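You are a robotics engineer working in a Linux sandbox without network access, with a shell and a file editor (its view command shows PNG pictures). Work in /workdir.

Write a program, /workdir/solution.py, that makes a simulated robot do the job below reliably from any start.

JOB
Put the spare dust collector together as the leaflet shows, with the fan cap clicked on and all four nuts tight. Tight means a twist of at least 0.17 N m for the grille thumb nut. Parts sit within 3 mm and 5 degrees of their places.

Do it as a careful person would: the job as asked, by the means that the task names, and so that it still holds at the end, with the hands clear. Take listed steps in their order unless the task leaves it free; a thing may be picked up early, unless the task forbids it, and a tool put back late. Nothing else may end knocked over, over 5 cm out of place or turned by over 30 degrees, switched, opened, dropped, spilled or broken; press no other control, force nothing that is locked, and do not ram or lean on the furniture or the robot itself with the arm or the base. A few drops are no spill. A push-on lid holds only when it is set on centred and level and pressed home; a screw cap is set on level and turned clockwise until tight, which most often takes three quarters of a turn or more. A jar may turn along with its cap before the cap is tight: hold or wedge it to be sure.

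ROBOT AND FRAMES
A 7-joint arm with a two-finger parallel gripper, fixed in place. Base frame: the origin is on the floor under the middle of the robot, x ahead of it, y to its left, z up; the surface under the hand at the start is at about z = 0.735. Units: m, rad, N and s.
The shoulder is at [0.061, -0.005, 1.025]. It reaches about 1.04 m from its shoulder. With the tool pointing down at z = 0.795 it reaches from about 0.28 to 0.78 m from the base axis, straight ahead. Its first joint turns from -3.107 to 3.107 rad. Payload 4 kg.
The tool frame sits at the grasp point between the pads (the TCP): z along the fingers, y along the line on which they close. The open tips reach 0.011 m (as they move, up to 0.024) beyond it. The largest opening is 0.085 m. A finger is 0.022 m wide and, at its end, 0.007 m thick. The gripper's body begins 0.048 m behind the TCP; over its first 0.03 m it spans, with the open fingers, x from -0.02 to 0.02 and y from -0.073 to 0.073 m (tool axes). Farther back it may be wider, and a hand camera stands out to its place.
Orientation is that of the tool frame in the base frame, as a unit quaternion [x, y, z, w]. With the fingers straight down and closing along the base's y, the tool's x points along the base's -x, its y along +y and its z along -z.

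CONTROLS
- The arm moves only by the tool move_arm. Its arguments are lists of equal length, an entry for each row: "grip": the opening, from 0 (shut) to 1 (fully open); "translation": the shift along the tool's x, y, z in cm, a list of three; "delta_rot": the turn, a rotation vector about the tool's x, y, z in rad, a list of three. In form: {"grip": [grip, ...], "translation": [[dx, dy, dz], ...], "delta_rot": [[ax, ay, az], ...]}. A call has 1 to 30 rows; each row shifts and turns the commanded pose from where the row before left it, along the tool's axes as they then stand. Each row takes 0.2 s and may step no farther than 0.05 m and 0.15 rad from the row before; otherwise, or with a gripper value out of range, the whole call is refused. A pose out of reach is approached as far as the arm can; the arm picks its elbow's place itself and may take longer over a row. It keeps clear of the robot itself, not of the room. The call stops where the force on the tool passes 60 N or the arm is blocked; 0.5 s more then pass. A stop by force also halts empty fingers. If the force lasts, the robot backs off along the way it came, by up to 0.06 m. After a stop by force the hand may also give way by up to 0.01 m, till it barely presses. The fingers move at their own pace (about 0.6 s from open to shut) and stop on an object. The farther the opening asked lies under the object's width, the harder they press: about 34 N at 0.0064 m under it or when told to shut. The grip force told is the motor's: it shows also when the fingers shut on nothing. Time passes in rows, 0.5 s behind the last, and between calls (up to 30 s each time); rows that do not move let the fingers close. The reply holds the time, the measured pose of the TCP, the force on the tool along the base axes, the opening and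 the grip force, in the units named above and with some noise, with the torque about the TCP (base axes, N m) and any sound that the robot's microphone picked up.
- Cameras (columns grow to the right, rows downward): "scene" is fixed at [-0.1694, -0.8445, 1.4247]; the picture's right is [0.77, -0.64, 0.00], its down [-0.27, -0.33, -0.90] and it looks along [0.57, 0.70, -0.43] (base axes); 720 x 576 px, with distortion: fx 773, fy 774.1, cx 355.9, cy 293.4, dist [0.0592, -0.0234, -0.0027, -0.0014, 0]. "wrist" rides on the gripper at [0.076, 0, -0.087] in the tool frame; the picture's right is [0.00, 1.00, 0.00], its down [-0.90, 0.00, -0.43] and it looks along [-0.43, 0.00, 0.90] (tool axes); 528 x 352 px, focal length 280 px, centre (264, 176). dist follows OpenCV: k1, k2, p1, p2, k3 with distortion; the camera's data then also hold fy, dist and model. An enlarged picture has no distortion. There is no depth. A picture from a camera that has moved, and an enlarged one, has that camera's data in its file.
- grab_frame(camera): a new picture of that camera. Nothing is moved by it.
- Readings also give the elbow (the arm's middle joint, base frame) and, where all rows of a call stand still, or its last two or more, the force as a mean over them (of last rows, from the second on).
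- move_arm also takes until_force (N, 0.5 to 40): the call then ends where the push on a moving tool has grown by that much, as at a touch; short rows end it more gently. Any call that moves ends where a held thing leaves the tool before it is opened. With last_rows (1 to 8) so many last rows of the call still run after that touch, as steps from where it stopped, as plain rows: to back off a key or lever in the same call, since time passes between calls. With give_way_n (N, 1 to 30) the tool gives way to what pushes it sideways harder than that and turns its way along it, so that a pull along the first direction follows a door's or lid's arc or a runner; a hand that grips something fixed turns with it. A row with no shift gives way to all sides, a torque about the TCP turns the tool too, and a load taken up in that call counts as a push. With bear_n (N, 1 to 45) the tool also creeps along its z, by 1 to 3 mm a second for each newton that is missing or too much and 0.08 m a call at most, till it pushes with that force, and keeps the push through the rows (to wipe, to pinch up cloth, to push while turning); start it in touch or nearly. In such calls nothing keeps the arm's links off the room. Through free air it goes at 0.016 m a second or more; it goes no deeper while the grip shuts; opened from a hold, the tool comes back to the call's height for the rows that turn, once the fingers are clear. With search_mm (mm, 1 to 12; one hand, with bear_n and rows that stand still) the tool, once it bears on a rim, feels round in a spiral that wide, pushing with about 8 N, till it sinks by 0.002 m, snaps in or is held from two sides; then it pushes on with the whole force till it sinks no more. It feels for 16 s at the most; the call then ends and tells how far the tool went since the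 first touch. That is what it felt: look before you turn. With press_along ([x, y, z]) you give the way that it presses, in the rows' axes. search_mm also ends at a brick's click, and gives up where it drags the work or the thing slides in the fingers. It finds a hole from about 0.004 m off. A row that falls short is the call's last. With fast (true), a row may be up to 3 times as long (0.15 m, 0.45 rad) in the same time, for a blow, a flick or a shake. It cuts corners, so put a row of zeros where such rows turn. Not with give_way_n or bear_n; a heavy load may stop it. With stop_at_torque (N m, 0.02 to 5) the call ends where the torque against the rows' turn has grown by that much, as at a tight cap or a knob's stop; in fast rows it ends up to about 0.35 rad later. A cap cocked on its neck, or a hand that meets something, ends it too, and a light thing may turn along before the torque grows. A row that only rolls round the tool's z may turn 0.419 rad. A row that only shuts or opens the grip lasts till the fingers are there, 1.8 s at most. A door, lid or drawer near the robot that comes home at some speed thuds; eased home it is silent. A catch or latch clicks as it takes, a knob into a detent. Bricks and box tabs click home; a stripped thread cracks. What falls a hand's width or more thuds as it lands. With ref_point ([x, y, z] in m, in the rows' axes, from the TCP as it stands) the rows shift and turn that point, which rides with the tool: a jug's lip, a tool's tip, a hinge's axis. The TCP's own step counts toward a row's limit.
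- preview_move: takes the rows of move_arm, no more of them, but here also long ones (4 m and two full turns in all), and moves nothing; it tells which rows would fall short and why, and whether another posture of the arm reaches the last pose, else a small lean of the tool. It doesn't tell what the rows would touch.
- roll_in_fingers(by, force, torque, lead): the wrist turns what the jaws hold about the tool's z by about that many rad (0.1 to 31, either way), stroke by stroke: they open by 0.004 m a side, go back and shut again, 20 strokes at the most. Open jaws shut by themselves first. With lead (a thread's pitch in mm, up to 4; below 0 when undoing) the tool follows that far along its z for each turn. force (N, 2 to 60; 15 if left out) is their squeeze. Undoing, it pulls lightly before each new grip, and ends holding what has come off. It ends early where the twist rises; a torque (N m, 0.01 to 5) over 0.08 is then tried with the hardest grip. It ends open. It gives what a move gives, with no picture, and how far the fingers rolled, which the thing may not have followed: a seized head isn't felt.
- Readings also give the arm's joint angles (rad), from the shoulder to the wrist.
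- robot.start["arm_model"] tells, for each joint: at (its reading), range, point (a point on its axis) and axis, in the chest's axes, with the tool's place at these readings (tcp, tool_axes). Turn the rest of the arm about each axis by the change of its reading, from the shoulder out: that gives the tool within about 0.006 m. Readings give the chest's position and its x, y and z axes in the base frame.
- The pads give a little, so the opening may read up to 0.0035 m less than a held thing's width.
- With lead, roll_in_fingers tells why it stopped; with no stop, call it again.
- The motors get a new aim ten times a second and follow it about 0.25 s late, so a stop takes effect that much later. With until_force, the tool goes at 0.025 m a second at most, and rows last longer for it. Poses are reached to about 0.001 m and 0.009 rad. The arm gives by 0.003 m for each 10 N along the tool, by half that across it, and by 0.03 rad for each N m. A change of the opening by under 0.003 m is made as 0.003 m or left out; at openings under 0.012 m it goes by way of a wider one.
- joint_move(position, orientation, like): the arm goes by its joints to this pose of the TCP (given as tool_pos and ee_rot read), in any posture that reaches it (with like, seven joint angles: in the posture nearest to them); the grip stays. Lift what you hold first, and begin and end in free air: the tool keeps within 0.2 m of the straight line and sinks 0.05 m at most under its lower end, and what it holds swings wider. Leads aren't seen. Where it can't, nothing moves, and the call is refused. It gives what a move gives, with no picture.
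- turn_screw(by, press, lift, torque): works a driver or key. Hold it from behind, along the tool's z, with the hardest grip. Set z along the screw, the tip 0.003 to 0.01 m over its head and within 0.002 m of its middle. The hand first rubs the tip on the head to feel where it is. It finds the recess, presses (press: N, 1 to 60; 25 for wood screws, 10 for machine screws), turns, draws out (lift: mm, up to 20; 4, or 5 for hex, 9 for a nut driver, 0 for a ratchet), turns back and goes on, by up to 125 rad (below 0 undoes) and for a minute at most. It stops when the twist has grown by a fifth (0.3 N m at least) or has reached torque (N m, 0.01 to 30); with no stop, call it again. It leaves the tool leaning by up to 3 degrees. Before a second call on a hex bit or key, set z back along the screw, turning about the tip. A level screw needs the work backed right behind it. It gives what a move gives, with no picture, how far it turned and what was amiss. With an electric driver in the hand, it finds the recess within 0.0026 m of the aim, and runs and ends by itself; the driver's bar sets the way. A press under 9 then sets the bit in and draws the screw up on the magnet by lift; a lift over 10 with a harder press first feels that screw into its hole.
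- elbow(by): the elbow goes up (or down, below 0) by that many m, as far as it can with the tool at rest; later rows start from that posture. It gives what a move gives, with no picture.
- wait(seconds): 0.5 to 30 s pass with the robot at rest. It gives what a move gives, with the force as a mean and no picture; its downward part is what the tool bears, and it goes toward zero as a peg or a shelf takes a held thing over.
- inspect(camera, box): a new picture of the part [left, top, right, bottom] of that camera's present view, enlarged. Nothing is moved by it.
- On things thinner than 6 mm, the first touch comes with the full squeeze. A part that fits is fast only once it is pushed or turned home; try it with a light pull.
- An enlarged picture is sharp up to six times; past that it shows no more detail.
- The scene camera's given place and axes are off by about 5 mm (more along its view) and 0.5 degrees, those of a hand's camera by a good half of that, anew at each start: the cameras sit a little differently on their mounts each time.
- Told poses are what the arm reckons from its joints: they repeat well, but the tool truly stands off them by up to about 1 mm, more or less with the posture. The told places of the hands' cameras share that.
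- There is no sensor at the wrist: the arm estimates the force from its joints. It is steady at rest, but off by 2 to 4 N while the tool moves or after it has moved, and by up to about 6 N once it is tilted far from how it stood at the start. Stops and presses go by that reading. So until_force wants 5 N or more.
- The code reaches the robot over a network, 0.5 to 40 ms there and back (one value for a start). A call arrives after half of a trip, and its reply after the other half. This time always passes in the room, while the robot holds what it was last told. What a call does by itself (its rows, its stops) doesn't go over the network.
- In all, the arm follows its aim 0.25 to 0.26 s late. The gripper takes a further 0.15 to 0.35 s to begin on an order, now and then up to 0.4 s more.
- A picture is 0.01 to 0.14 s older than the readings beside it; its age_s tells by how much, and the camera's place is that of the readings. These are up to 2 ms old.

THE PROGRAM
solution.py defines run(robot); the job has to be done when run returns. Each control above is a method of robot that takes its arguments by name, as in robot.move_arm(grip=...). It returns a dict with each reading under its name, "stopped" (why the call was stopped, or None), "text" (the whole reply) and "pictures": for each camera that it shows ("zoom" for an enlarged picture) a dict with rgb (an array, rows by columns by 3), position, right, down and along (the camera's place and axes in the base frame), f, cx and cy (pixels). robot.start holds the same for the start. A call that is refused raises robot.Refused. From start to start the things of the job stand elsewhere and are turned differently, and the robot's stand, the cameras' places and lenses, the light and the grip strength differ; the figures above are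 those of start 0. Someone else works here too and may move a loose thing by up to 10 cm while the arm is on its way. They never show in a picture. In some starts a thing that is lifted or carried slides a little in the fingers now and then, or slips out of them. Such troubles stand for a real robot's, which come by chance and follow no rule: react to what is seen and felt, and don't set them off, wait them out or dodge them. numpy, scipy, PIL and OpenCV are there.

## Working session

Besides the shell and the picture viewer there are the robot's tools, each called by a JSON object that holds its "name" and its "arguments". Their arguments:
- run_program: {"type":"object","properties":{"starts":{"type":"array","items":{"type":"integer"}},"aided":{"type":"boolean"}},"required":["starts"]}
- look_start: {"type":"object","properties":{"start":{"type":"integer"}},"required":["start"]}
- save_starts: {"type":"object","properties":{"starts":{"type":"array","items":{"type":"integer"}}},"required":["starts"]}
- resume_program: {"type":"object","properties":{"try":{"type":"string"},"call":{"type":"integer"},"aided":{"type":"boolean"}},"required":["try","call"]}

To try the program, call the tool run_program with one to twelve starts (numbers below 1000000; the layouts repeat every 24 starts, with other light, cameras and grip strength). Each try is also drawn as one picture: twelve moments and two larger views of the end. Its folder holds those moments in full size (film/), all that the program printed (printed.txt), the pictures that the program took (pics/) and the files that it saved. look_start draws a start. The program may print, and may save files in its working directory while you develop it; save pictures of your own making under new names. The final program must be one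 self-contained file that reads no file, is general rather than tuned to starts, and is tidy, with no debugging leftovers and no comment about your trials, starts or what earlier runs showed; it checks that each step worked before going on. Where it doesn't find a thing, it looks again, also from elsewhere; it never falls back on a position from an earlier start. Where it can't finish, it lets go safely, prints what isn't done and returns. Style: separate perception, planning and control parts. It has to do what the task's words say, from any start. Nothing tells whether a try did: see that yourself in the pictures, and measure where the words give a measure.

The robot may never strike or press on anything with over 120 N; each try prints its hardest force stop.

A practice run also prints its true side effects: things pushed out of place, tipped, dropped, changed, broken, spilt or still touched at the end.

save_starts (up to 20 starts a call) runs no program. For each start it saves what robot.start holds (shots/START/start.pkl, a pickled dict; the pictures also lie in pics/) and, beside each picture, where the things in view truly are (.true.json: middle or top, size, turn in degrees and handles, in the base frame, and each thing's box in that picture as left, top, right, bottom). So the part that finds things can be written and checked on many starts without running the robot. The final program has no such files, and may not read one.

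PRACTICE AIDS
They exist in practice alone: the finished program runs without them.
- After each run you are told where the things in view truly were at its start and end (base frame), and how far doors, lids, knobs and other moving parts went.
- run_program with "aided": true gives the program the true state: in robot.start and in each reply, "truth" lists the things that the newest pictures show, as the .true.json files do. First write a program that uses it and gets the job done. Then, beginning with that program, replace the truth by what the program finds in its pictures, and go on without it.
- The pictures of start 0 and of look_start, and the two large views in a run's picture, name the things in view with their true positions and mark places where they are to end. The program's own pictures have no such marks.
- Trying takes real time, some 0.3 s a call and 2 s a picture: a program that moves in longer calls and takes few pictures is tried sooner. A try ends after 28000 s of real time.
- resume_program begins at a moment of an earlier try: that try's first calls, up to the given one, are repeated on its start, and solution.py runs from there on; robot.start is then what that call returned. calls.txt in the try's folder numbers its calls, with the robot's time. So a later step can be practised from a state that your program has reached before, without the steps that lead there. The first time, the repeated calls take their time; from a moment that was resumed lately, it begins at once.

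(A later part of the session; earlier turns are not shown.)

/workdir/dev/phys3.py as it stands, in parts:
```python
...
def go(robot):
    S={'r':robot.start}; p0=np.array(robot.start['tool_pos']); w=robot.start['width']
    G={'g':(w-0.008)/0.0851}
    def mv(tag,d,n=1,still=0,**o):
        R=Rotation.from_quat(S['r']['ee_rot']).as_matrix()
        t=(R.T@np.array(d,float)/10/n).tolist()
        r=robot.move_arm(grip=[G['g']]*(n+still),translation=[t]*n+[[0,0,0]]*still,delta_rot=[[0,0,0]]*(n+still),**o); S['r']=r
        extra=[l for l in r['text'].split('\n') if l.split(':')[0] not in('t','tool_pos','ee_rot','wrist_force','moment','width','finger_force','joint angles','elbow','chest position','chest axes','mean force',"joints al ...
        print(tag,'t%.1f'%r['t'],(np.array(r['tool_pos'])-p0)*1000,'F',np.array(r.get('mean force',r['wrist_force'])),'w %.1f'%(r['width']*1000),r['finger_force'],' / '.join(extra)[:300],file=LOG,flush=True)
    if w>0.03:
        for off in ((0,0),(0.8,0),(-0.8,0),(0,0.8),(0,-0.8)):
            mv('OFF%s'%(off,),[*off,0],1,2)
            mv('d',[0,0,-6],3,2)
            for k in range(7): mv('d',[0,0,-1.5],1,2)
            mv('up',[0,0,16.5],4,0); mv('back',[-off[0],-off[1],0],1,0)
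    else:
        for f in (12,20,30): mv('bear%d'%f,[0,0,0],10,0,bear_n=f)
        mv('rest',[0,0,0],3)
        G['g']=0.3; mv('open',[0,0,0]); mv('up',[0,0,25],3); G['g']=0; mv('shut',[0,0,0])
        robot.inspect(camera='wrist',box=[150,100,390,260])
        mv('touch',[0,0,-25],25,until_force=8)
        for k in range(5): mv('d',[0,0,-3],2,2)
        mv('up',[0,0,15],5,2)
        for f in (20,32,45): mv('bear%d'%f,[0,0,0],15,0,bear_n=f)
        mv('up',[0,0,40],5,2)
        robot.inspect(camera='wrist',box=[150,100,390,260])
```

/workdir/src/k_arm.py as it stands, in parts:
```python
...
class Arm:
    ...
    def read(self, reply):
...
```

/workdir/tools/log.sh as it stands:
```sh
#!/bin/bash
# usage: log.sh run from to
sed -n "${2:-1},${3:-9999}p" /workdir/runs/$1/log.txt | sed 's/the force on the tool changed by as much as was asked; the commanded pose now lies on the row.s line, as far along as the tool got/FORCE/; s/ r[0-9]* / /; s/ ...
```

{"name": "resume_program", "arguments": {"try": "018_start20", "call": 134}}

```text
start 20: the program ran to its end; ended at 219 s after 20 calls; force stops 0; side effects: dc spinner is still touched; picture: runs/020_start20/film.png
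truly, at the start (base frame, m): dust collector housing middle [0.621, 0.351, 0.784], turned -153.0 degrees; fan motor middle [0.542, 0.535, 0.76], turned -85.0 degrees; fan wheel middle [0.649, 0.581, 0.747], turned -49.0 degrees; spacer sleeve middle [0.766, 0.164, 0.764], turned -79.0 degrees; spacer sleeve middle [0.636, 0.129, 0.764], turned -1.0 degrees; spacer sleeve middle [0.671, 0.18, 0.764], turned -165.0 degrees; spacer sleeve middle [0.721, 0.061, 0.764], turned -41.0 degrees; filter frame middle [0.695, 0.748, 0.75], turned -90.0 degrees; pleated filter middle [0.425, 0.563, 0.743], turned 178.0 degrees; pleated filter middle [0.543, -0.085, 0.747], turned -162.0 degrees; slotted grille middle [0.741, -0.078, 0.756], turned 160.0 degrees; wrist rest middle [0.763, 0.582, 0.751], turned -90.0 degrees; fan cap middle [0.342, 0.531, 0.74], turned -94.0 degrees; grille thumb nut middle [0.605, 0.008, 0.746], turned -62.0 degrees; grille thumb nut middle [0.774, 0.118, 0.746], turned -80.0 degrees; grille thumb nut middle [0.537, 0.152, 0.746], turned -90.0 degrees
truly, at the end (base frame, m): dust collector housing middle [0.613, 0.306, 0.784], turned -152.0 degrees; fan motor middle [0.612, 0.306, 0.768], turned -152.0 degrees; fan wheel middle [0.612, 0.305, 0.774], turned -50.0 degrees; spacer sleeve middle [0.766, 0.164, 0.764], turned -79.0 degrees; spacer sleeve middle [0.636, 0.129, 0.764], turned -1.0 degrees; spacer sleeve middle [0.671, 0.18, 0.764], turned -165.0 degrees; spacer sleeve middle [0.721, 0.061, 0.764], turned -41.0 degrees; filter frame middle [0.695, 0.748, 0.75], turned -90.0 degrees; pleated filter middle [0.425, 0.563, 0.743], turned 178.0 degrees; pleated filter middle [0.543, -0.085, 0.747], turned -162.0 degrees; slotted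 grille middle [0.741, -0.078, 0.756], turned 160.0 degrees; wrist rest middle [0.763, 0.582, 0.751], turned -90.0 degrees; fan cap middle [0.612, 0.306, 0.797], turned -91.0 degrees; grille thumb nut middle [0.605, 0.008, 0.746], turned -62.0 degrees; grille thumb nut middle [0.774, 0.118, 0.746], turned -80.0 degrees; grille thumb nut middle [0.537, 0.152, 0.746], turned -90.0 degrees
```

```bash
cd /workdir; cut -c1-330 runs/020_start20/log.txt; grep -v "^up\|^back" runs/019_start12/log.txt | sed 's/  */ /g; s/ w 40.*//' | paste - - - | cut -c1-220
```

```text
bear12 t186.4 [0.  0.2 0. ] F [-4.22 -3.55 11.52] w 18.9 20.0 
bear20 t188.9 [ 0.   0.2 -0.2] F [-6.08 -4.37 19.04] w 18.9 20.2 
bear30 t191.4 [ 1.   0.7 -5. ] F [-6.37 -5.09 26.96] w 18.9 19.8 
rest t192.6 [ 1.   0.7 -5. ] F [-7.85 -6.79 30.33] w 18.9 19.5 
open t194.6 [ 0.7  0.9 -5. ] F [ 0.61 -2.06 -0.06] w 25.2 0.1 
up t195.7 [-0.7  0.1 -1.4] F [-0.3 -1.9 -1.1] w 25.2 0.1 
shut t196.8 [-0.7  0.3 -1.4] F [ 0.04 -1.86 -0.26] w 18.9 25.6 
touch t198.6 [-0.2  0.  -1.3] F [-0.2 -1.9  0.5] w 18.9 26.1 stopped in row 6: the force on the tool changed by as much as was asked; the commanded pose now lies on the row's line, as far along as the tool got
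d t199.9 [-0.2  0.1 -1.3] F [-1.41 -2.67  4.21] w 18.9 26.0 
d t201.2 [-0.3  0.1 -1.4] F [-2.88 -3.69  8.52] w 18.9 26.0 
d t202.5 [-0.3  0.1 -1.4] F [-4.31 -4.6  12.68] w 18.9 26.0 
d t203.8 [-0.3  0.1 -1.5] F [-5.81 -5.58 17.14] w 18.9 25.4 
d t205.1 [-0.3  0.1 -1.6] F [-7.27 -6.46 21.28] w 18.9 25.7 
up t207.0 [-0.3  0.2 -1.3] F [-0.09 -1.89  0.25] w 18.9 25.6 
bear20 t210.6 [-0.3  0.1 -1.6] F [-6.41 -5.84 18.21] w 18.9 25.6 
bear32 t214.1 [ 0.8  1.1 -4.8] F [-7.84 -7.32 30.1 ] w 18.9 25.9 
bear45 t217.6 [ 0.9  1.1 -4.9] F [-13.28 -10.62  44.02] w 18.9 26.0 
up t219.5 [-0.3  0.2  2.9] F [ 0.65 -1.62 -0.66] w 18.9 26.0 
OFF(0, 0) t98.0 [0.1 0.2 0.6] F [ 0.13 0.42 -0.34]	d t99.6 [ 0.3 0.3 -5.9] F [ 0.45 -0.06 -0.01]	d t100.7 [ 0.3 0.2 -7.3] F [ 1.14 0.29 -0.72]
d t101.8 [ 0.7 0.3 -8.8] F [ 1.51 0.47 -0.1 ]	d t102.9 [ 0.6 0.4 -9.4] F [1.17 0.34 2.1 ]	d t104.1 [ 0.5 0.4 -9.5] F [-0.22 -0.15 5.28]
d t105.2 [ 0.3 0.4 -9.7] F [-0.84 -0.44 7.08]	d t106.3 [ -0.1 0.1 -14.4] F [-0.59 0.16 2.3 ]	d t107.4 [ 0.1 0.2 -14.8] F [-1.19 0.39 2.12]
OFF(0.8, 0) t110.6 [1. 0.2 0.2] F [ 0.76 -0.15 -1.6 ]	d t112.1 [ 1.1 -0.1 -5.8] F [ 0.49 0.01 -0.27]	d t113.3 [ 1.2 -0.3 -7.4] F [ 0.16 0.12 -0.55]
d t114.4 [ 0.9 0. -9. ] F [ 0.09 -0.26 -1.81]	d t115.5 [ 1. 0. -9.3] F [-0.46 -0.87 0.51]	d t116.6 [ 0.9 0. -9.5] F [-1.51 -1.33 3.23]
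d t117.8 [ 0.8 0. -9.5] F [-1.96 -1.5 4.87]	d t118.9 [ 0.9 0.3 -9.4] F [-3.35 -2.09 8.1 ]	d t120.0 [ 0.7 0.3 -9.5] F [-4.07 -2.43 9.66]
OFF(-0.8, 0) t123.2 [0.1 0.2 0. ] F [ 0.19 -0.72 -2.22]	d t124.7 [-0.5 -0.5 -5.7] F [ 0.93 0.4 -0.89]	d t125.8 [-0.5 -0.3 -7. ] F [ 0.76 -0.5 0.21]
d t127.0 [-0.5 -0.5 -8.3] F [ 0.59 -0.65 -1.04]	d t128.1 [-0.3 -0.4 -9.5] F [ 1.19 -0.34 0.68]	d t129.2 [ -0.5 0. -11.7] F [0.75 0.89 1.03]
d t130.3 [ -0.4 0. -12.1] F [0.32 0.69 2.74]	d t131.5 [ -0.4 0.1 -14. ] F [0.45 0.34 2.05]	d t132.6 [ -0.2 -0.1 -14.7] F [0.26 0.82 3.53]
OFF(0, 0.8) t135.8 [ 0. 1. -0.5] F [ 0.58 0.01 -1.1 ]	d t137.3 [ 0.3 1.1 -5.6] F [-0.15 0.14 -0.03]	d t138.4 [ 0.3 1.2 -7.5] F [-0.25 -0.34 -0.92]
d t139.5 [ 0.3 1.3 -9. ] F [ 0.7 0.12 -0.51]	d t140.7 [ 0.3 1.3 -9.3] F [-0.04 0.23 2.11]	d t141.8 [ 0.2 1.3 -9.5] F [-1.13 -0.16 4.62]
d t142.9 [ 0.1 1.1 -9.4] F [-1.89 -0.5 6.15]	d t144.1 [-0.1 1. -9.6] F [-3.33 -1.09 9.24]	d t145.2 [ -0.2 1. -10.3] F [-3.91 -1.25 10.62]
OFF(0, -0.8) t148.3 [ 0.3 -1. -0.1] F [-0.01 0.26 -1.45]	d t149.9 [ 0.6 -1. -6. ] F [-0.18 -0.03 -1.43]	d t151.0 [ 0.5 -1. -7.2] F [ 0.61 -0.14 -0.75]
d t152.1 [ 0.5 -0.7 -8.6] F [ 1.28 -0.05 -0.49]	d t153.2 [ 0.6 -0.5 -8.8] F [1.37 0.38 1.55]	d t154.4 [ 0.2 0. -9.8] F [1.73 1.41 3.27]
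d t155.5 [ -0.1 0. -13.2] F [0.38 3.17 1.87]	d t156.6 [ 0. 0. -13.4] F [-0.56 3.27 2.78]	d t157.8 [ 0.2 0. -14.6] F [-0.58 3.47 2.53]
```

```bash
cd /workdir; tools/log.sh 018_start21 | grep "lower\|DONE\|tighten\|TEXT" | cut -c1-170
```

```text
#64 t105 lower left -0.2 F [-0.8 0.5 2.] lateral [0.65 0.03]
#67 t108 fit DONE motor [615.6 79.5 11.6 y-116.4 t0.1] TRUE [617. 79. 33.] foot 11 yaw -116.0 tilt 0
#93 t142 TEXT stopped in row 12: FORCE F [1.3 -1.1 2.6] w 25.9
#93 t142 lower left 0.9 F [1.3 -1.1 2.6] lateral [-0.47 -0.12]
#96 t144 fit DONE fan wheel [614.6 79.3 31.6 y-115.7 t0.2] TRUE [615. 78. 39.] foot 31 yaw -63.0 tilt 0
#112 t165 lower left 2.0 F [-0.3 0.6 6.3] lateral [0.4 0.15]
#114 t170 TEXT heard: snap F [-4.9 -1.8 22.5] w 18.9
#117 t172 fit DONE fan cap [615.2 79.7 48.1 y2.7 t0.2] TRUE [617. 80. 54.] foot 48 yaw -39.0 tilt 0
#131 t193 lower left -1.6 F [1.3 0.4 0.5] lateral [0.11 0.25]
#134 t196 fit DONE spacer sleeve [643.8 -2.4 11.1 y64.0 t0.2] TRUE [645. -2. 36.] foot 11 yaw -52.0 tilt 0
#148 t217 lower left -2.4 F [0.3 -0.1 1.3] lateral [0.15 -0.14]
#151 t220 fit DONE spacer sleeve [696.9 107.1 11.3 y94.0 t0.1] TRUE [697. 107. 36.] foot 11 yaw 50.0 tilt 0
#165 t241 lower left -1.5 F [0.6 0.5 -0.9] lateral [0.08 -0.54]
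#168 t243 fit DONE spacer sleeve [587.6 160.5 11.5 y93.7 t0.2] TRUE [589. 160. 36.] foot 11 yaw 140.0 tilt 0
#182 t263 lower left -1.4 F [0.1 -1.9 0.8] lateral [-0.54 0.23]
#185 t266 fit DONE spacer sleeve [533.7 51.7 11.6 y3.9 t0.2] TRUE [535. 51. 36.] foot 11 yaw 96.0 tilt 0
#202 t291 lower left -0.2 F [-1. -0.6 3.7] lateral [0.54 -0.26]
#205 t294 fit DONE filter frame [615.4 79.2 61.1 y-116.3 t0.2] TRUE [616. 79. 72.] foot 61 yaw -116.0 tilt 0
#219 t314 lower left 0.0 F [0. 1.5 3.5] lateral [0.54 0.41]
#222 t317 fit DONE filter [631.4 111.3 66.5 y-116.1 t0.2] TRUE [632. 111. 74.] foot 66 yaw 64.0 tilt 0
#236 t339 lower left 0.2 F [0. 0.1 3.4] lateral [0.96 0.22]
#239 t342 fit DONE filter [600.0 47.5 66.4 y-116.3 t0.2] TRUE [601. 47. 74.] foot 66 yaw -116.0 tilt 0
#256 t365 lower left 0.2 F [-0.9 0.3 1.5] lateral [0.53 -0.27]
#259 t368 fit DONE grille [616.4 79.9 84.1 y-116.3 t0.2] TRUE [617. 80. 93.] foot 84 yaw -116.0 tilt 0
#273 t386 lower left -0.6 F [-3.1 -0.7 1.2] lateral [-0.41 -0.14]
#276 t389 fit DONE thumb nut [643.3 -2.2 93.6 y-116.1 t0.2] TRUE [644. -2. 100.] foot 93 yaw -116.0 tilt 0
#334 t524 TEXT fingers rolled: 0.017 / strokes: 2 / stopped: the twist at the wrist rose to the torque asked for F [0.02 0.2 -0.45] w 37.8
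#334 t524 tighten True
#335 t525 screw DONE [616.3 80.0 -0.5 y-116.1 t0.1] TRUE [644. -3. 94.] foot 87 yaw -118.0 tilt 0 TRUE [616. 79. 49.] foot 0 yaw -116.0 tilt 0
#349 t547 TEXT stopped in row 9: FORCE F [1.6 2.1 0.2] w 24.3
#349 t547 lower left 3.8 F [1.6 2.1 0.2] lateral [-0.49 -0.09]
#355 t552 TEXT stopped in row 7: FORCE F [-2.9 -1. 1.3] w 24.3
#355 t552 lower left -0.7 F [-2.9 -1. 1.3] lateral [-0.59 0.07]
#358 t555 fit DONE thumb nut [697.3 107.2 93.7 y-116.0 t0.1] TRUE [698. 107. 100.] foot 93 yaw 154.0 tilt 0
#416 t692 TEXT fingers rolled: 0.017 / strokes: 2 / stopped: the twist at the wrist rose to the torque asked for F [0.35 0.2 0.47] w 37.8
#416 t692 tighten True
#417 t693 screw DONE [616.5 79.4 -0.5 y-116.1 t0.1] TRUE [698. 107. 94.] foot 87 yaw 149.0 tilt 0 TRUE [616. 79. 49.] foot 0 yaw -116.0 tilt 0
#431 t713 TEXT stopped in row 9: FORCE F [-0.3 -0.7 1.1] w 24.3
#431 t713 lower left 4.7 F [-0.3 -0.7 1.1] lateral [-0.01 -0.38]
#437 t718 TEXT stopped in row 6: FORCE F [-0.9 1.5 2.3] w 24.3
#437 t718 lower left 4.8 F [-0.9 1.5 2.3] lateral [0.01 0.01]
#443 t723 TEXT stopped in row 9: FORCE F [0.5 1.1 0.8] w 24.3
#443 t723 lower left 5.0 F [0.5 1.1 0.8] lateral [-0.41 -0.15]
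#449 t727 TEXT stopped in row 6: FORCE F [-0.3 0.9 1.2] w 24.3
#449 t727 lower left 5.1 F [-0.3 0.9 1.2] lateral [0.46 -0.35]
#455 t732 TEXT stopped in row 10: FORCE F [-0.3 0. 1.1] w 24.3
#455 t732 lower left 0.0 F [-0.3 0. 1.1] lateral [0.2 0.58]
#458 t735 fit DONE thumb nut [588.5 161.2 93.3 y-116.4 t0.2] TRUE [589. 161. 100.] foot 93 yaw -116.0 tilt 0
#516 t870 TEXT fingers rolled: 0.017 / strokes: 2 / stopped: the twist at the wrist rose to the torque asked for F [-0.81 -0.02 1.55] w 37.1
#516 t870 tighten True
#517 t871 screw DONE [616.3 80.4 -0.2 y-116.6 t0.2] TRUE [590. 161. 94.] foot 87 yaw -117.0 tilt 0 TRUE [617. 79. 49.] foot 0 yaw -117.0 tilt 0
#531 t892 TEXT stopped in row 9: FORCE F [0.1 -0.2 -0.8] w 24.3
#531 t892 lower left 4.2 F [0.1 -0.2 -0.8] lateral [-0.17 -0.86]
#537 t897 TEXT stopped in row 6: FORCE F [0.1 1.7 0.9] w 24.3
#537 t897 lower left 4.7 F [0.1 1.7 0.9] lateral [0.38 0.37]
#543 t902 TEXT stopped in row 9: FORCE F [-2.2 0.5 0.4] w 24.3
#543 t902 lower left 4.9 F [-2.2 0.5 0.4] lateral [-0.44 0.29]
#549 t906 TEXT stopped in row 6: FORCE F [0.1 1.3 2.2] w 24.3
#549 t906 lower left 4.6 F [0.1 1.3 2.2] lateral [0.05 -0.66]
#555 t911 lower left -0.1 F [-0.1 1.5 3.1] lateral [0.18 0.65]
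#558 t913 fit DONE thumb nut [534.2 52.6 93.7 y-116.7 t0.2] TRUE [590. 161. 94.] foot 87 yaw -126.0 tilt 0
#616 t1043 TEXT fingers rolled: 0.017 / strokes: 2 / stopped: the twist at the wrist rose to the torque asked for F [-0.32 0.44 1.27] w 37.8
#616 t1043 tighten True
#617 t1044 screw DONE [615.5 80.4 -0.7 y-116.5 t0.2] TRUE [589. 161. 94.] foot 87 yaw -126.0 tilt 0 TRUE [616. 80. 49.] foot 0 yaw -117.0 tilt 0
#629 t1062 TEXT stopped in row 9: FORCE F [-1.1 0.3 0.3] w 30.4
#629 t1062 lower left 2.0 F [-1.1 0.3 0.3] lateral [0.19 0.4]
#645 t1084 TEXT stopped in row 13: FORCE F [-1.2 1.3 2.6] w 30.1
#645 t1084 lower left 1.4 F [-1.2 1.3 2.6] lateral [-0.04 0.76]
#648 t1087 fit DONE wrist rest [671.2 52.0 87.6 y-116.4 t0.2] TRUE [672. 52. 99.] foot 87 yaw -116.0 tilt 0
```

```bash
cd /workdir; python3 - <<'EOF'
s=open('dev/phys3.py').read()
i=s.index("    if w>0.03:")
s=s[:i]+'''    if w>0.03:
        for off,f,sm in (((0.9,0.3),8,2),((1.5,-1.2),8,2),((-1.0,1.5),10,3)):
            mv('OFF%s'%(off,),[*off,0],1,2)
            mv('d',[0,0,-16],11,0,until_force=7)
            mv('search',[0,0,0],3,0,bear_n=f,search_mm=sm)
            mv('rest',[0,0,0],3)
            mv('up',[0,0,10],4,2)
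            mv('up',[0,0,10],2,2)
            mv('back',(p0-np.array(S['r']['tool_pos']))*1000,2,2)
    else:
        G['g']=0.3; mv('open',[0,0,0]); mv('up',[0,0,30],3,2); G['g']=0; mv('shut',[0,0,0])
        mv('touch',[0,0,-30],25,until_force=8)
        mv('rest',[0,0,0],3); F0=np.array(S['r']['mean force'])
        for k in range(10):
            F=np.array(S['r']['mean force'])-F0
            mv('d',[F[0]/3,F[1]/3,-5],3,2)
            if 'snap' in S['r']['text'] or S['r']['mean force'][2]>50: break
        mv('up',[0,0,60],10,2)
'''
open('dev/phys3.py','w').write(s)
EOF
cp dev/phys3.py solution.py
```

```text
(no output)
```

{"name": "resume_program", "arguments": {"try": "018_start12", "call": 62}}

```text
start 12: the program ran to its end; ended at 150 s after 21 calls; force stops 0; side effects: dc motor is still touched; picture: runs/021_start12/film.png
truly, at the start (base frame, m): dust collector housing middle [0.62, 0.219, 0.784], turned 20.0 degrees; fan motor middle [0.382, 0.565, 0.757], turned 15.0 degrees; fan wheel middle [0.634, 0.426, 0.747], turned 83.0 degrees; spacer sleeve middle [0.778, 0.065, 0.76], turned 123.0 degrees; spacer sleeve middle [0.586, 0.012, 0.764], turned -60.0 degrees; spacer sleeve middle [0.756, 0.141, 0.76], turned 33.0 degrees; spacer sleeve middle [0.757, -0.059, 0.764], turned -139.0 degrees; filter frame middle [0.695, 0.598, 0.75], turned -90.0 degrees; pleated filter middle [0.567, 0.644, 0.747], turned 9.0 degrees; pleated filter middle [0.551, -0.25, 0.747], turned -11.0 degrees; slotted grille middle [0.781, -0.228, 0.754], turned 67.0 degrees; wrist rest middle [0.763, 0.432, 0.751], turned -90.0 degrees; fan cap middle [0.362, 0.366, 0.74], turned -163.0 degrees; grille thumb nut middle [0.534, 0.062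, 0.742], turned 94.0 degrees; grille thumb nut middle [0.578, -0.037, 0.746], turned -155.0 degrees; grille thumb nut middle [0.416, -0.201, 0.742], turned 123.0 degrees
truly, at the end (base frame, m): dust collector housing middle [0.619, 0.218, 0.784], turned 20.0 degrees; fan motor middle [0.62, 0.218, 0.783], turned -70.0 degrees; fan wheel middle [0.634, 0.426, 0.747], turned 83.0 degrees; spacer sleeve middle [0.778, 0.065, 0.76], turned 123.0 degrees; spacer sleeve middle [0.586, 0.012, 0.764], turned -60.0 degrees; spacer sleeve middle [0.756, 0.141, 0.76], turned 33.0 degrees; spacer sleeve middle [0.757, -0.059, 0.764], turned -139.0 degrees; filter frame middle [0.695, 0.598, 0.75], turned -90.0 degrees; pleated filter middle [0.567, 0.644, 0.747], turned 9.0 degrees; pleated filter middle [0.551, -0.25, 0.747], turned -11.0 degrees; slotted grille middle [0.781, -0.228, 0.754], turned 67.0 degrees; wrist rest middle [0.763, 0.432, 0.751], turned -90.0 degrees; fan cap middle [0.362, 0.366, 0.74], turned -163.0 degrees; grille thumb nut middle [0.534, 0.062, 0.742], turned 94.0 degrees; grille thumb nut middle [0.578, -0.037, 0.746], turned -155.0 degrees; grille thumb nut middle [0.416, -0.201, 0.742], turned 123.0 degrees
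```

{"name": "resume_program", "arguments": {"try": "018_start20", "call": 134}}

```text
start 20: the program ran to its end; ended at 204 s after 11 calls; force stops 0; side effects: none; picture: runs/022_start20/film.png
truly, at the start (base frame, m): dust collector housing middle [0.621, 0.351, 0.784], turned -153.0 degrees; fan motor middle [0.542, 0.535, 0.76], turned -85.0 degrees; fan wheel middle [0.649, 0.581, 0.747], turned -49.0 degrees; spacer sleeve middle [0.766, 0.164, 0.764], turned -79.0 degrees; spacer sleeve middle [0.636, 0.129, 0.764], turned -1.0 degrees; spacer sleeve middle [0.671, 0.18, 0.764], turned -165.0 degrees; spacer sleeve middle [0.721, 0.061, 0.764], turned -41.0 degrees; filter frame middle [0.695, 0.748, 0.75], turned -90.0 degrees; pleated filter middle [0.425, 0.563, 0.743], turned 178.0 degrees; pleated filter middle [0.543, -0.085, 0.747], turned -162.0 degrees; slotted grille middle [0.741, -0.078, 0.756], turned 160.0 degrees; wrist rest middle [0.763, 0.582, 0.751], turned -90.0 degrees; fan cap middle [0.342, 0.531, 0.74], turned -94.0 degrees; grille thumb nut middle [0.605, 0.008, 0.746], turned -62.0 degrees; grille thumb nut middle [0.774, 0.118, 0.746], turned -80.0 degrees; grille thumb nut middle [0.537, 0.152, 0.746], turned -90.0 degrees
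truly, at the end (base frame, m): dust collector housing middle [0.612, 0.306, 0.784], turned -152.0 degrees; fan motor middle [0.612, 0.306, 0.768], turned -152.0 degrees; fan wheel middle [0.612, 0.305, 0.774], turned -49.0 degrees; spacer sleeve middle [0.766, 0.164, 0.764], turned -79.0 degrees; spacer sleeve middle [0.636, 0.129, 0.764], turned -1.0 degrees; spacer sleeve middle [0.671, 0.18, 0.764], turned -165.0 degrees; spacer sleeve middle [0.721, 0.061, 0.764], turned -41.0 degrees; filter frame middle [0.695, 0.748, 0.75], turned -90.0 degrees; pleated filter middle [0.425, 0.563, 0.743], turned 178.0 degrees; pleated filter middle [0.543, -0.085, 0.747], turned -162.0 degrees; slotted grille middle [0.741, -0.078, 0.756], turned 160.0 degrees; wrist rest middle [0.763, 0.582, 0.751], turned -90.0 degrees; fan cap middle [0.612, 0.306, 0.789], turned -83.0 degrees; grille thumb nut middle [0.605, 0.008, 0.746], turned -62.0 degrees; grille thumb nut middle [0.774, 0.118, 0.746], turned -80.0 degrees; grille thumb nut middle [0.537, 0.152, 0.746], turned -90.0 degrees
```

```bash
cd /workdir; cut -c1-150 runs/022_start20/log.txt; sed 's/  */ /g; s/the force on the tool changed.*/FORCE/' runs/021_start12/log.txt | cut -c1-420
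```

```text
open t185.5 [-0.2 -0.2  0. ] F [-0.27 -1.12 -0.05] w 25.2 0.0 
up t187.0 [-0.4 -0.4 26.2] F [ 0.59 -2.69  1.  ] w 25.2 0.0 
shut t188.1 [-0.5 -0.3 26.3] F [ 0.21 -2.7   0.63] w 0.0 19.4 
touch t192.9 [0.  0.  7.1] F [-0.2 -2.3  1.9] w 0.0 16.6 stopped in row 22: the force on the tool changed by as much as was asked; the commanded pose 
rest t194.0 [0.1 0.2 7.1] F [-0.17 -2.03  1.63] w 0.0 16.0 
d t195.5 [0.2 0.2 6.9] F [-1.46 -1.85  8.01] w 0.0 16.0 
d t197.0 [0.1 0.5 6.8] F [-2.83 -3.67 14.91] w 0.0 16.5 
d t198.5 [0.  0.4 6.6] F [-3.96 -3.96 21.69] w 0.0 15.7 
d t200.0 [-0.2  0.1  6.3] F [-4.19 -4.44 28.11] w 0.0 15.7 
d t201.5 [-0.3  0.1  5.7] F [-4.   -5.12 33.32] w 0.0 16.2 heard: snap
up t204.5 [-3.6 -2.5 41.1] F [-0.87 -1.33 -0.54] w 0.0 19.3 
OFF(0.9, 0.3) t98.0 [1. 0.4 0.2] F [ 0.89 0.17 -0.97] w 40.0 37.8 
d t100.5 [ 1.3 0.5 -8.9] F [ 0.7 -0.2 0.9] w 40.0 36.8 stopped in row 10: FORCE
search t104.4 [ 0.2 0.6 -14.9] F [-1.11 -1.28 5.78] w 40.0 37.3 the tool went since the first touch: [-0.0009, 0.0004, -0.0058] / stopped in row 3: it sank and bears again, or is held from two sides; the commanded pose is now the measured one
rest t105.5 [ 0.2 0.6 -14.9] F [ 0.21 -0.91 1.19] w 40.0 37.5 
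up t107.2 [ 0.3 1.1 -5.1] F [ 0.61 -0.4 -1.84] w 40.0 37.2 
up t108.5 [0.5 0.9 5.5] F [ 0.1 0.69 -1.26] w 40.0 37.2 
back t109.8 [ 0. -0.1 -0.7] F [ 0.23 0.74 -1. ] w 40.0 37.1 
OFF(1.5, -1.2) t111.0 [ 1.5 -1.3 -0.5] F [ 1.21 -0.3 -1.66] w 40.0 37.5 
d t113.3 [ 1.5 -0.4 -8.8] F [0.7 0.2 1.1] w 40.0 37.0 stopped in row 9: FORCE
search t118.4 [ -0.4 -0.2 -15. ] F [-0.96 0.97 6.27] w 40.0 37.2 the tool went since the first touch: [-0.0018, 0.0003, -0.0058] / stopped in row 3: it sank and bears again, or is held from two sides; the commanded pose is now the measured one
rest t119.6 [ -0.4 -0.1 -15. ] F [1.36 0.02 1.23] w 40.0 37.2 
up t121.3 [ 0. 0.4 -4.9] F [ 0.56 0.68 -0.66] w 40.0 37.0 
up t122.6 [0. 0.5 4.4] F [-0.45 -0.81 -2.09] w 40.0 37.3 
back t123.9 [-0.1 -0.7 0.5] F [ 0.8 0.63 -1.5 ] w 40.0 37.0 
OFF(-1.0, 1.5) t125.1 [-1.4 0.6 0.1] F [ 0.47 0.98 -0.46] w 40.0 37.5 
d t127.8 [ -0.5 0.9 -13.8] F [ 1.8 -1.5 3.2] w 40.0 37.7 
search t144.7 [ -0.5 0.2 -15.1] F [-0.59 -1.68 6.86] w 40.0 37.5 the tool went since the first touch: [0.0001, -0.0008, 0.0]
rest t145.8 [ -0.6 0.2 -15.1] F [ 1.21 -0.66 6.08] w 40.0 37.4 
up t147.6 [ -1.3 -0.9 -10.8] F [ 2.88 1.39 -3.37] w 40.0 37.5 
up t148.9 [-1. -1.1 0.7] F [ 0.99 0.61 -2.45] w 40.0 37.4 
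back t150.2 [ 0. -0.5 0.3] F [ 0.33 0.76 -2.06] w 40.0 37.1 
```

```bash
cd /workdir; tools/log.sh 018_start13 9 40; echo; tools/log.sh 018_start12 | tail -n 22; echo; tools/log.sh 018_start21 | tail -n 22
```

```text
#47 t70 find_parts sing[646.4 128.2 -0.0 y-1.0 t0.0] rame[695.3 546.4 3.4 y89.7 t0.0] ille[694.1 -248.5 12.9 y-90.2 t0.1] heel[680.5 378.0 2.8 y12.2 t0.6] rest[762.8 380.0 3.0 y90.1 t3.3] lt
#47 t70 bring_housing_near [646.4 128.2 -0.0 y-1.0 t0.0]
#49 t77 match v49 motor: sup 0.93 share 1.00 d [0.43 1.05 0.45] [0.2 0.04 -0.22] surprise 0.5 [550.6 357.6 4.3 y-0.3 t0.3]
#52 t82 match v52 motor: sup 0.86 share 1.00 d [-0.1 -0.22 0.07] [-0.76 0.08 -0.1] surprise 1.5 [550.5 357.0 4.3 y-0.4 t0.6]
#53 t84 take motor pitch 0 skew 0 at [0. 0.] w 40.0 ff 37.1 in-hand offset [0. 1.41 1.69] [0.04 0. -0.] q [0.64 0.98 0.02 1.21 -0.02 0.95 0.95]
#55 t85 match v55 motor: sup 0.87 share 0.83 d [0.16 -0.44 -0.49] [-0.79 0.35 0.08] surprise 1.5 [551.1 356.4 24.1 y-0.5 t0.8]
#57 t90 match v57 motor: sup 0.94 share 0.83 d [-0.27 -0.08 -0.31] [0.15 0.1 0.01] surprise 0.9 [645.8 127.6 109.5 y-90.9 t0.4]
#58 t90 match v58 housing: sup 0.88 share 0.69 d [-0.06 -0.17 -0.2] [-0.08 0.01 0.01] surprise 0.5 [646.4 128.0 -0.2 y-1.0 t0.1]
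#61 t92 match v61 housing: sup 0.84 share 0.57 d [-0.06 0.17 0.07] [0.06 0.15 -0.04] surprise 0.7 [646.2 128.2 -0.1 y-1.0 t0.2]
#63 t94 TEXT stopped in row 1: the held thing left the tool; the commanded pose is now the measured one F [-1.2 -0.1 1.] w 29.7
#63 t94 lower left 13.8 F [-1.2 -0.1 1.] lateral [-0.03 0.31]
#65 t95 match v65 motor: sup 0.31 share 0.79 d [-0.47 -0.54 -12.68] [0.17 -2.87 0.11] surprise 37.7 [646.8 127.8 28.8 y-91.2 t2.9]
#65 t95 match v65 motor: sup 0.33 share 0.74 d [0.6 -0.1 -26.14] [1.74 1.54 -2.75] surprise 82.6 [646.2 128.8 15.4 y-94.1 t2.3]
#65 t95 fit SETBACK the motor has left the fingers
#65 t95 put_back 
#69 t100 match v69 motor: sup 0.52 share 1.00 d [1.58 1.38 -8.43] [0.26 -0.03 0.35] surprise 2.8 [647.7 129.7 33.1 y-91.0 t0.3]
#69 t100 confirm False motor [646.2 128.3 41.5 y-91.3 t0.2] TRUE [648. 128. 33.] foot 11 yaw 179.0 tilt 3
#137 t230 TEXT the forearm leant on something, up to 20 N F [0.6 -0.8 -0.2] w 50.5
#139 t234 TEXT the forearm leant on something, up to 14 N F [-0.3 -0.1 1.6] w 50.5
#272 t445 put_back 
#275 t450 unwind [1.41 0.42 -0.04 1.3 0.02 1.43 -1.51]

#291 t411 match v291 filter frame: sup 0.85 share 0.63 d [0.18 -0.13 -0.37] [-0.04 -0.21 -0.17] surprise 1.2 [380.8 243.6 20.2 y-0.7 t0.4]
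#293 t414 match v293 filter frame: sup 0.77 share 0.63 d [0.03 -0.06 -0.17] [0.12 0.08 -0.05] surprise 0.8 [620.2 218.1 110.3 y19.6 t0.4]
#295 t416 match v295 housing: sup 0.65 share 0.02 d [0.33 -0.88 0.08] [-0.16 0.03 0.25] surprise 0.5 [620.3 217.4 -0.1 y19.9 t0.2]
#296 t418 TEXT out of reach, approached as far as the arm can: row 7 (row 7: joint 1 at its end (1 is at the shoulder); short by 0.013 m and 0.0 rad) F [1. -1.3 -2.6] w 4.0
#296 t418 fit SETBACK the filter frame was stopped on its way
#300 t429 put_back 
#304 t433 match v304 filter frame: sup 0.95 share 1.00 d [-0.76 -0.2 -0.21] [-0.11 0.3 0.04] surprise 0.3 [380.2 244.5 0.3 y-0.8 t0.5]
#304 t433 confirm True filter frame [380.2 244.5 0.3 y-0.8 t0.5] TRUE [381. 245. 11.] foot 0 yaw 179.0 tilt 0
#306 t436 match v306 filter frame: sup 0.95 share 0.67 d [1. 0.41 0.04] [0.18 -0.09 -0.02] surprise 0.4 [381.2 245.0 0.3 y-0.8 t0.4]
#309 t440 match v309 filter frame: sup 0.88 share 0.59 d [-0.17 -0.12 -0.18] [-0.1 -0.01 0.01] surprise 1.0 [381.0 244.8 0.2 y-0.8 t0.4]
#310 t442 take filter frame pitch 0 skew 0 at [0. 0.] w 4.0 ff 34.8 in-hand offset [0. -0.7 0.1] [0.03 -0. -0.] q [3.01 -1.15 1.85 2.02 1.28 1.15 -0.21]
#312 t443 match v312 filter frame: sup 0.81 share 0.63 d [0.17 -0.08 -0.35] [-0.04 -0.03 -0.18] surprise 1.0 [381.7 244.4 19.8 y-1.1 t0.4]
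#314 t446 match v314 filter frame: sup 0.78 share 0.63 d [0.01 -0.04 -0.11] [0.07 0.04 -0.04] surprise 0.5 [620.3 218.3 111.4 y19.5 t0.4]
#316 t448 match v316 housing: sup 0.91 share 0.03 d [0.32 -0.45 -0.08] [-0.2 0.01 -0.03] surprise 0.5 [620.3 217.8 -0.3 y19.6 t0.2]
#317 t450 TEXT out of reach, approached as far as the arm can: row 7 (row 7: joint 1 at its end (1 is at the shoulder); short by 0.012 m and 0.0 rad) F [0.4 -0.5 -1.6] w 4.0
#317 t450 fit SETBACK the filter frame was stopped on its way
#318 t451 TEXT out of reach, approached as far as the arm can: row 1 (row 1: joint 1 at its end (1 is at the shoulder); short by 0.01 m and 0.0 rad) F [0.2 0.6 -2.1] w 4.0
#319 t452 TEXT out of reach, approached as far as the arm can: row 1 (row 1: joint 1 at its end (1 is at the shoulder); short by 0.009 m and 0.0 rad) F [1.4 -0.1 -1.9] w 4.0
#320 t452 unwind SETBACK the robot refused a call (it found no way there; nothing moved)
#320 t452 put_back SETBACK the robot refused a call (it found no way there; nothing moved)
#324 t461 put_back 
#327 t471 unwind [0.64 0.41 -0.01 1.31 -0. 1.42 1.5]

#616 t1043 tighten True
#617 t1044 screw DONE [615.5 80.4 -0.7 y-116.5 t0.2] TRUE [589. 161. 94.] foot 87 yaw -126.0 tilt 0 TRUE [616. 80. 49.] foot 0 yaw -117.0 tilt 0
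#619 t1048 match v619 wrist rest: sup 0.95 share 1.00 d [-1.14 -0.17 2.68] [0.63 3.81 0.19] surprise 2.2 [760.5 331.3 6.4 y90.1 t5.1]
#622 t1052 match v622 wrist rest: sup 0.99 share 1.00 d [0.42 -0.29 -0.92] [0.5 -3.11 -0.07] surprise 3.5 [761.6 331.1 5.3 y90.0 t1.9]
#623 t1054 take wrist rest pitch 29 skew -5 at [0. 0.] w 30.4 ff 33.3 in-hand offset [0.91 0. -3.23] [-0. -0.31 -0.] q [0.11 1.49 -1.1 0.38 0.64 1.27 1.17]
#625 t1055 match v625 wrist rest: sup 1.00 share 0.70 d [-0.43 -1.52 0.16] [0.48 0.14 0.76] surprise 2.3 [760.9 331.1 25.4 y88.5 t1.1]
#627 t1059 match v627 wrist rest: sup 1.00 share 0.70 d [-0.07 -0.05 -0.28] [-0.18 -0.03 0.01] surprise 0.7 [426.4 309.3 29.7 y90.0 t0.4]
#629 t1062 TEXT stopped in row 9: FORCE F [-1.1 0.3 0.3] w 30.4
#629 t1062 lower left 2.0 F [-1.1 0.3 0.3] lateral [0.19 0.4]
#631 t1065 fetch [427.4 309.6 2.0 y90.0 t0.0]
#633 t1067 match v633 wrist rest: sup 1.00 share 0.87 d [-0.01 -0.22 -0.73] [0.02 0.41 -0.06] surprise 0.3 [427.3 309.4 1.3 y90.0 t0.4]
#636 t1072 match v636 wrist rest: sup 0.94 share 1.00 d [0.22 0.21 0.39] [0.58 -0.28 -0.05] surprise 1.5 [427.6 309.7 1.7 y89.9 t0.6]
#637 t1074 take wrist rest pitch 0 skew 0 at [0. 0.] w 30.1 ff 33.2 in-hand offset [0.47 0. 1.04] [-0. -0.43 -0.] q [0.21 0.96 -0.82 1.71 0.88 0.89 0.15]
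#639 t1075 match v639 wrist rest: sup 0.97 share 0.78 d [-0.41 0.12 -0.2] [0.3 -0.21 0.04] surprise 1.2 [426.6 309.4 21.6 y89.9 t0.8]
#641 t1078 match v641 wrist rest: sup 0.96 share 0.78 d [-0.09 -0.11 -0.32] [-0.33 0.32 0.01] surprise 1.1 [671.4 51.5 111.1 y63.6 t0.7]
#642 t1078 match v642 grille: sup 0.99 share 0.53 d [-0.06 0.14 0.55] [0.02 0.03 0.01] surprise 1.0 [616.2 79.7 84.3 y-116.7 t0.2]
#645 t1084 TEXT stopped in row 13: FORCE F [-1.2 1.3 2.6] w 30.1
#645 t1084 lower left 1.4 F [-1.2 1.3 2.6] lateral [-0.04 0.76]
#648 t1087 match v648 wrist rest: sup 0.98 share 1.00 d [-0.29 0.39 1.14] [0.28 -0.05 -0.03] surprise 0.9 [671.3 52.3 88.1 y-116.4 t0.3]
#648 t1087 fit DONE wrist rest [671.2 52.0 87.6 y-116.4 t0.2] TRUE [672. 52. 99.] foot 87 yaw -116.0 tilt 0
#648 t1087 put_back 
#651 t1092 unwind [0.09 0.41 0.01 1.3 -0.01 1.43 1.51]
```

```bash
cd /workdir; grep -ho "q \[.*\]" runs/018_start{12,21,20}/log.txt | sed 's/  */ /g' | paste - - - | cut -c1-170; python3 - <<'EOF'
import pickle,numpy as np
np.set_printoptions(precision=2,suppress=True)
import glob
for n in range(128,146):
    try: d=pickle.load(open(f'runs/018_start13/v{n:03d}.pkl','rb'))
    except: continue
    print(n,np.array(d['pic']['position']),np.array(d['pic']['along']))
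EOF
sed -n 130,142p runs/018_start13/calls.txt; ls runs/018_start13/film
```

```text
q [ 0.81 1.18 -0.64 0.95 0.64 1.19 0.46]	q [ 0.56 1.25 -0.31 0.57 0.31 1.31 -0.47]	q [ 0.55 1.24 -0.36 0.63 0.37 1.25 -0.38]
q [ 0.63 0.81 -0.38 1.74 0.45 0.68 -0.85]	q [-0.1 0.8 -0.21 1.54 0.2 0.83 -0.7 ]	q [-0.13 1.21 -0.15 0.58 0.15 1.36 -1.01]
q [ 0.18 1.23 -0.13 0.55 0.16 1.35 -1.1 ]	q [-0.03 1.24 -0.42 0.57 0.38 1.31 0.34]	q [ 0.49 1.36 -0.73 0.58 0.41 1.03 0.81]
q [ 0.53 0.67 -0.17 2. 0.22 0.5 0.72]	q [ 0.9 0.67 0.36 2.01 -0.45 0.53 1.35]	q [ 3.06 -1. 2.04 2.02 1.16 0.96 -0.1 ]
q [ 3.01 -1.15 1.85 2.02 1.28 1.15 -0.21]	q [ 0.87 0.92 0.14 1.36 -0.15 0.87 -0.46]	q [ 0.63 1.2 0.29 0.69 -0.29 1.28 -1. ]
q [ 0.94 1.07 0.08 1.01 -0.08 1.06 -0.48]	q [-0.13 1.1 0.41 0.87 -0.39 1.25 -0.84]	q [-0.04 1.04 0.46 1.01 -0.43 1.17 -0.85]
q [ 0.01 1.08 0.46 0.93 -0.43 1.22 -0.94]	q [ 0.16 1.23 0.21 0.55 -0.2 1.34 -0.05]	q [ 0.87 1.28 0.36 0.59 -0.05 0.98 -0.8 ]
q [-0.04 0.83 0.51 1.68 -0.55 0.77 -0.78]	q [ 0.52 0.99 -0.26 1.24 0.28 0.92 1.27]	q [-0.39 1.23 0.21 0.6 -0.21 1.33 0.51]
q [-0.11 0.86 0.13 1.51 -0.14 0.78 0.55]	q [-0.47 1.12 -1.16 1.22 1. 1.39 2. ]	q [-0.89 0.99 -0.65 1.44 0.67 0.94 0.26]
q [-0.16 1.17 -1.04 0.9 0.93 1.45 2.18]	q [-0.63 0.96 -0.52 1.42 0.54 0.91 0.19]	q [-0.23 1.08 -1.18 1.36 0.99 1.33 1.94]
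q [-1.01 0.84 -0.43 1.69 0.49 0.72 -0.04]	q [-0.55 1.03 -1.28 1.66 1.03 1.27 1.77]	q [ 0.11 1.49 -1.1 0.38 0.64 1.27 1.17]
q [ 0.21 0.96 -0.82 1.71 0.88 0.89 0.15]	q [ 0.52 1.15 -0.48 0.8 0.46 1.27 -0.4 ]	q [ 0.67 1.31 -0.65 0.56 0.59 1.31 0.68]
q [ 0.65 1.26 -0.45 0.69 0.54 0.81 -0.18]	q [ 0.88 1.02 -0.42 1.23 0.44 0.97 -0.72]	q [ 0.29 1.04 -0.51 1.02 0.47 1.18 0.24]
q [ 0.27 1.05 -0.56 1.04 0.53 1.18 0.22]	q [ 0.26 1.07 -0.61 1.02 0.56 1.21 0.2 ]	q [ 0.25 1.08 -0.65 1.02 0.61 1.22 0.17]
128 [ 0.79 -0.04  1.03] [ 0.36  0.21 -0.91]
130 [0.64 0.45 1.03] [ 0.15  0.39 -0.91]
132 [ 0.77 -0.16  1.03] [ 0.39  0.14 -0.91]
134 [0.44 0.49 1.05] [-0.17  0.14 -0.98]
136 [ 0.61 -0.28  1.05] [ 0.1   0.2  -0.97]
138 [0.28 0.33 1.05] [-0.18  0.12 -0.98]
140 [ 0.4  -0.21  1.05] [ 0.11  0.2  -0.97]
142 [0.55 0.54 1.03] [ 0.06  0.41 -0.91]
144 [ 0.73 -0.29  1.03] [ 0.41  0.07 -0.91]
130 208.0 s inspect
131 212.2 s move_arm
132 212.2 s inspect
133 218.2 s move_arm
134 218.2 s inspect
135 224.0 s move_arm
136 224.1 s inspect
137 229.7 s move_arm
138 229.7 s inspect
139 233.6 s move_arm
140 233.6 s inspect
141 240.5 s move_arm
142 240.6 s inspect
00_0s.png
01_27s.png
02_44s.png
03_68s.png
04_95s.png
05_116s.png
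06_157s.png
07_194s.png
08_246s.png
09_310s.png
10_367s.png
11_450s.png
```

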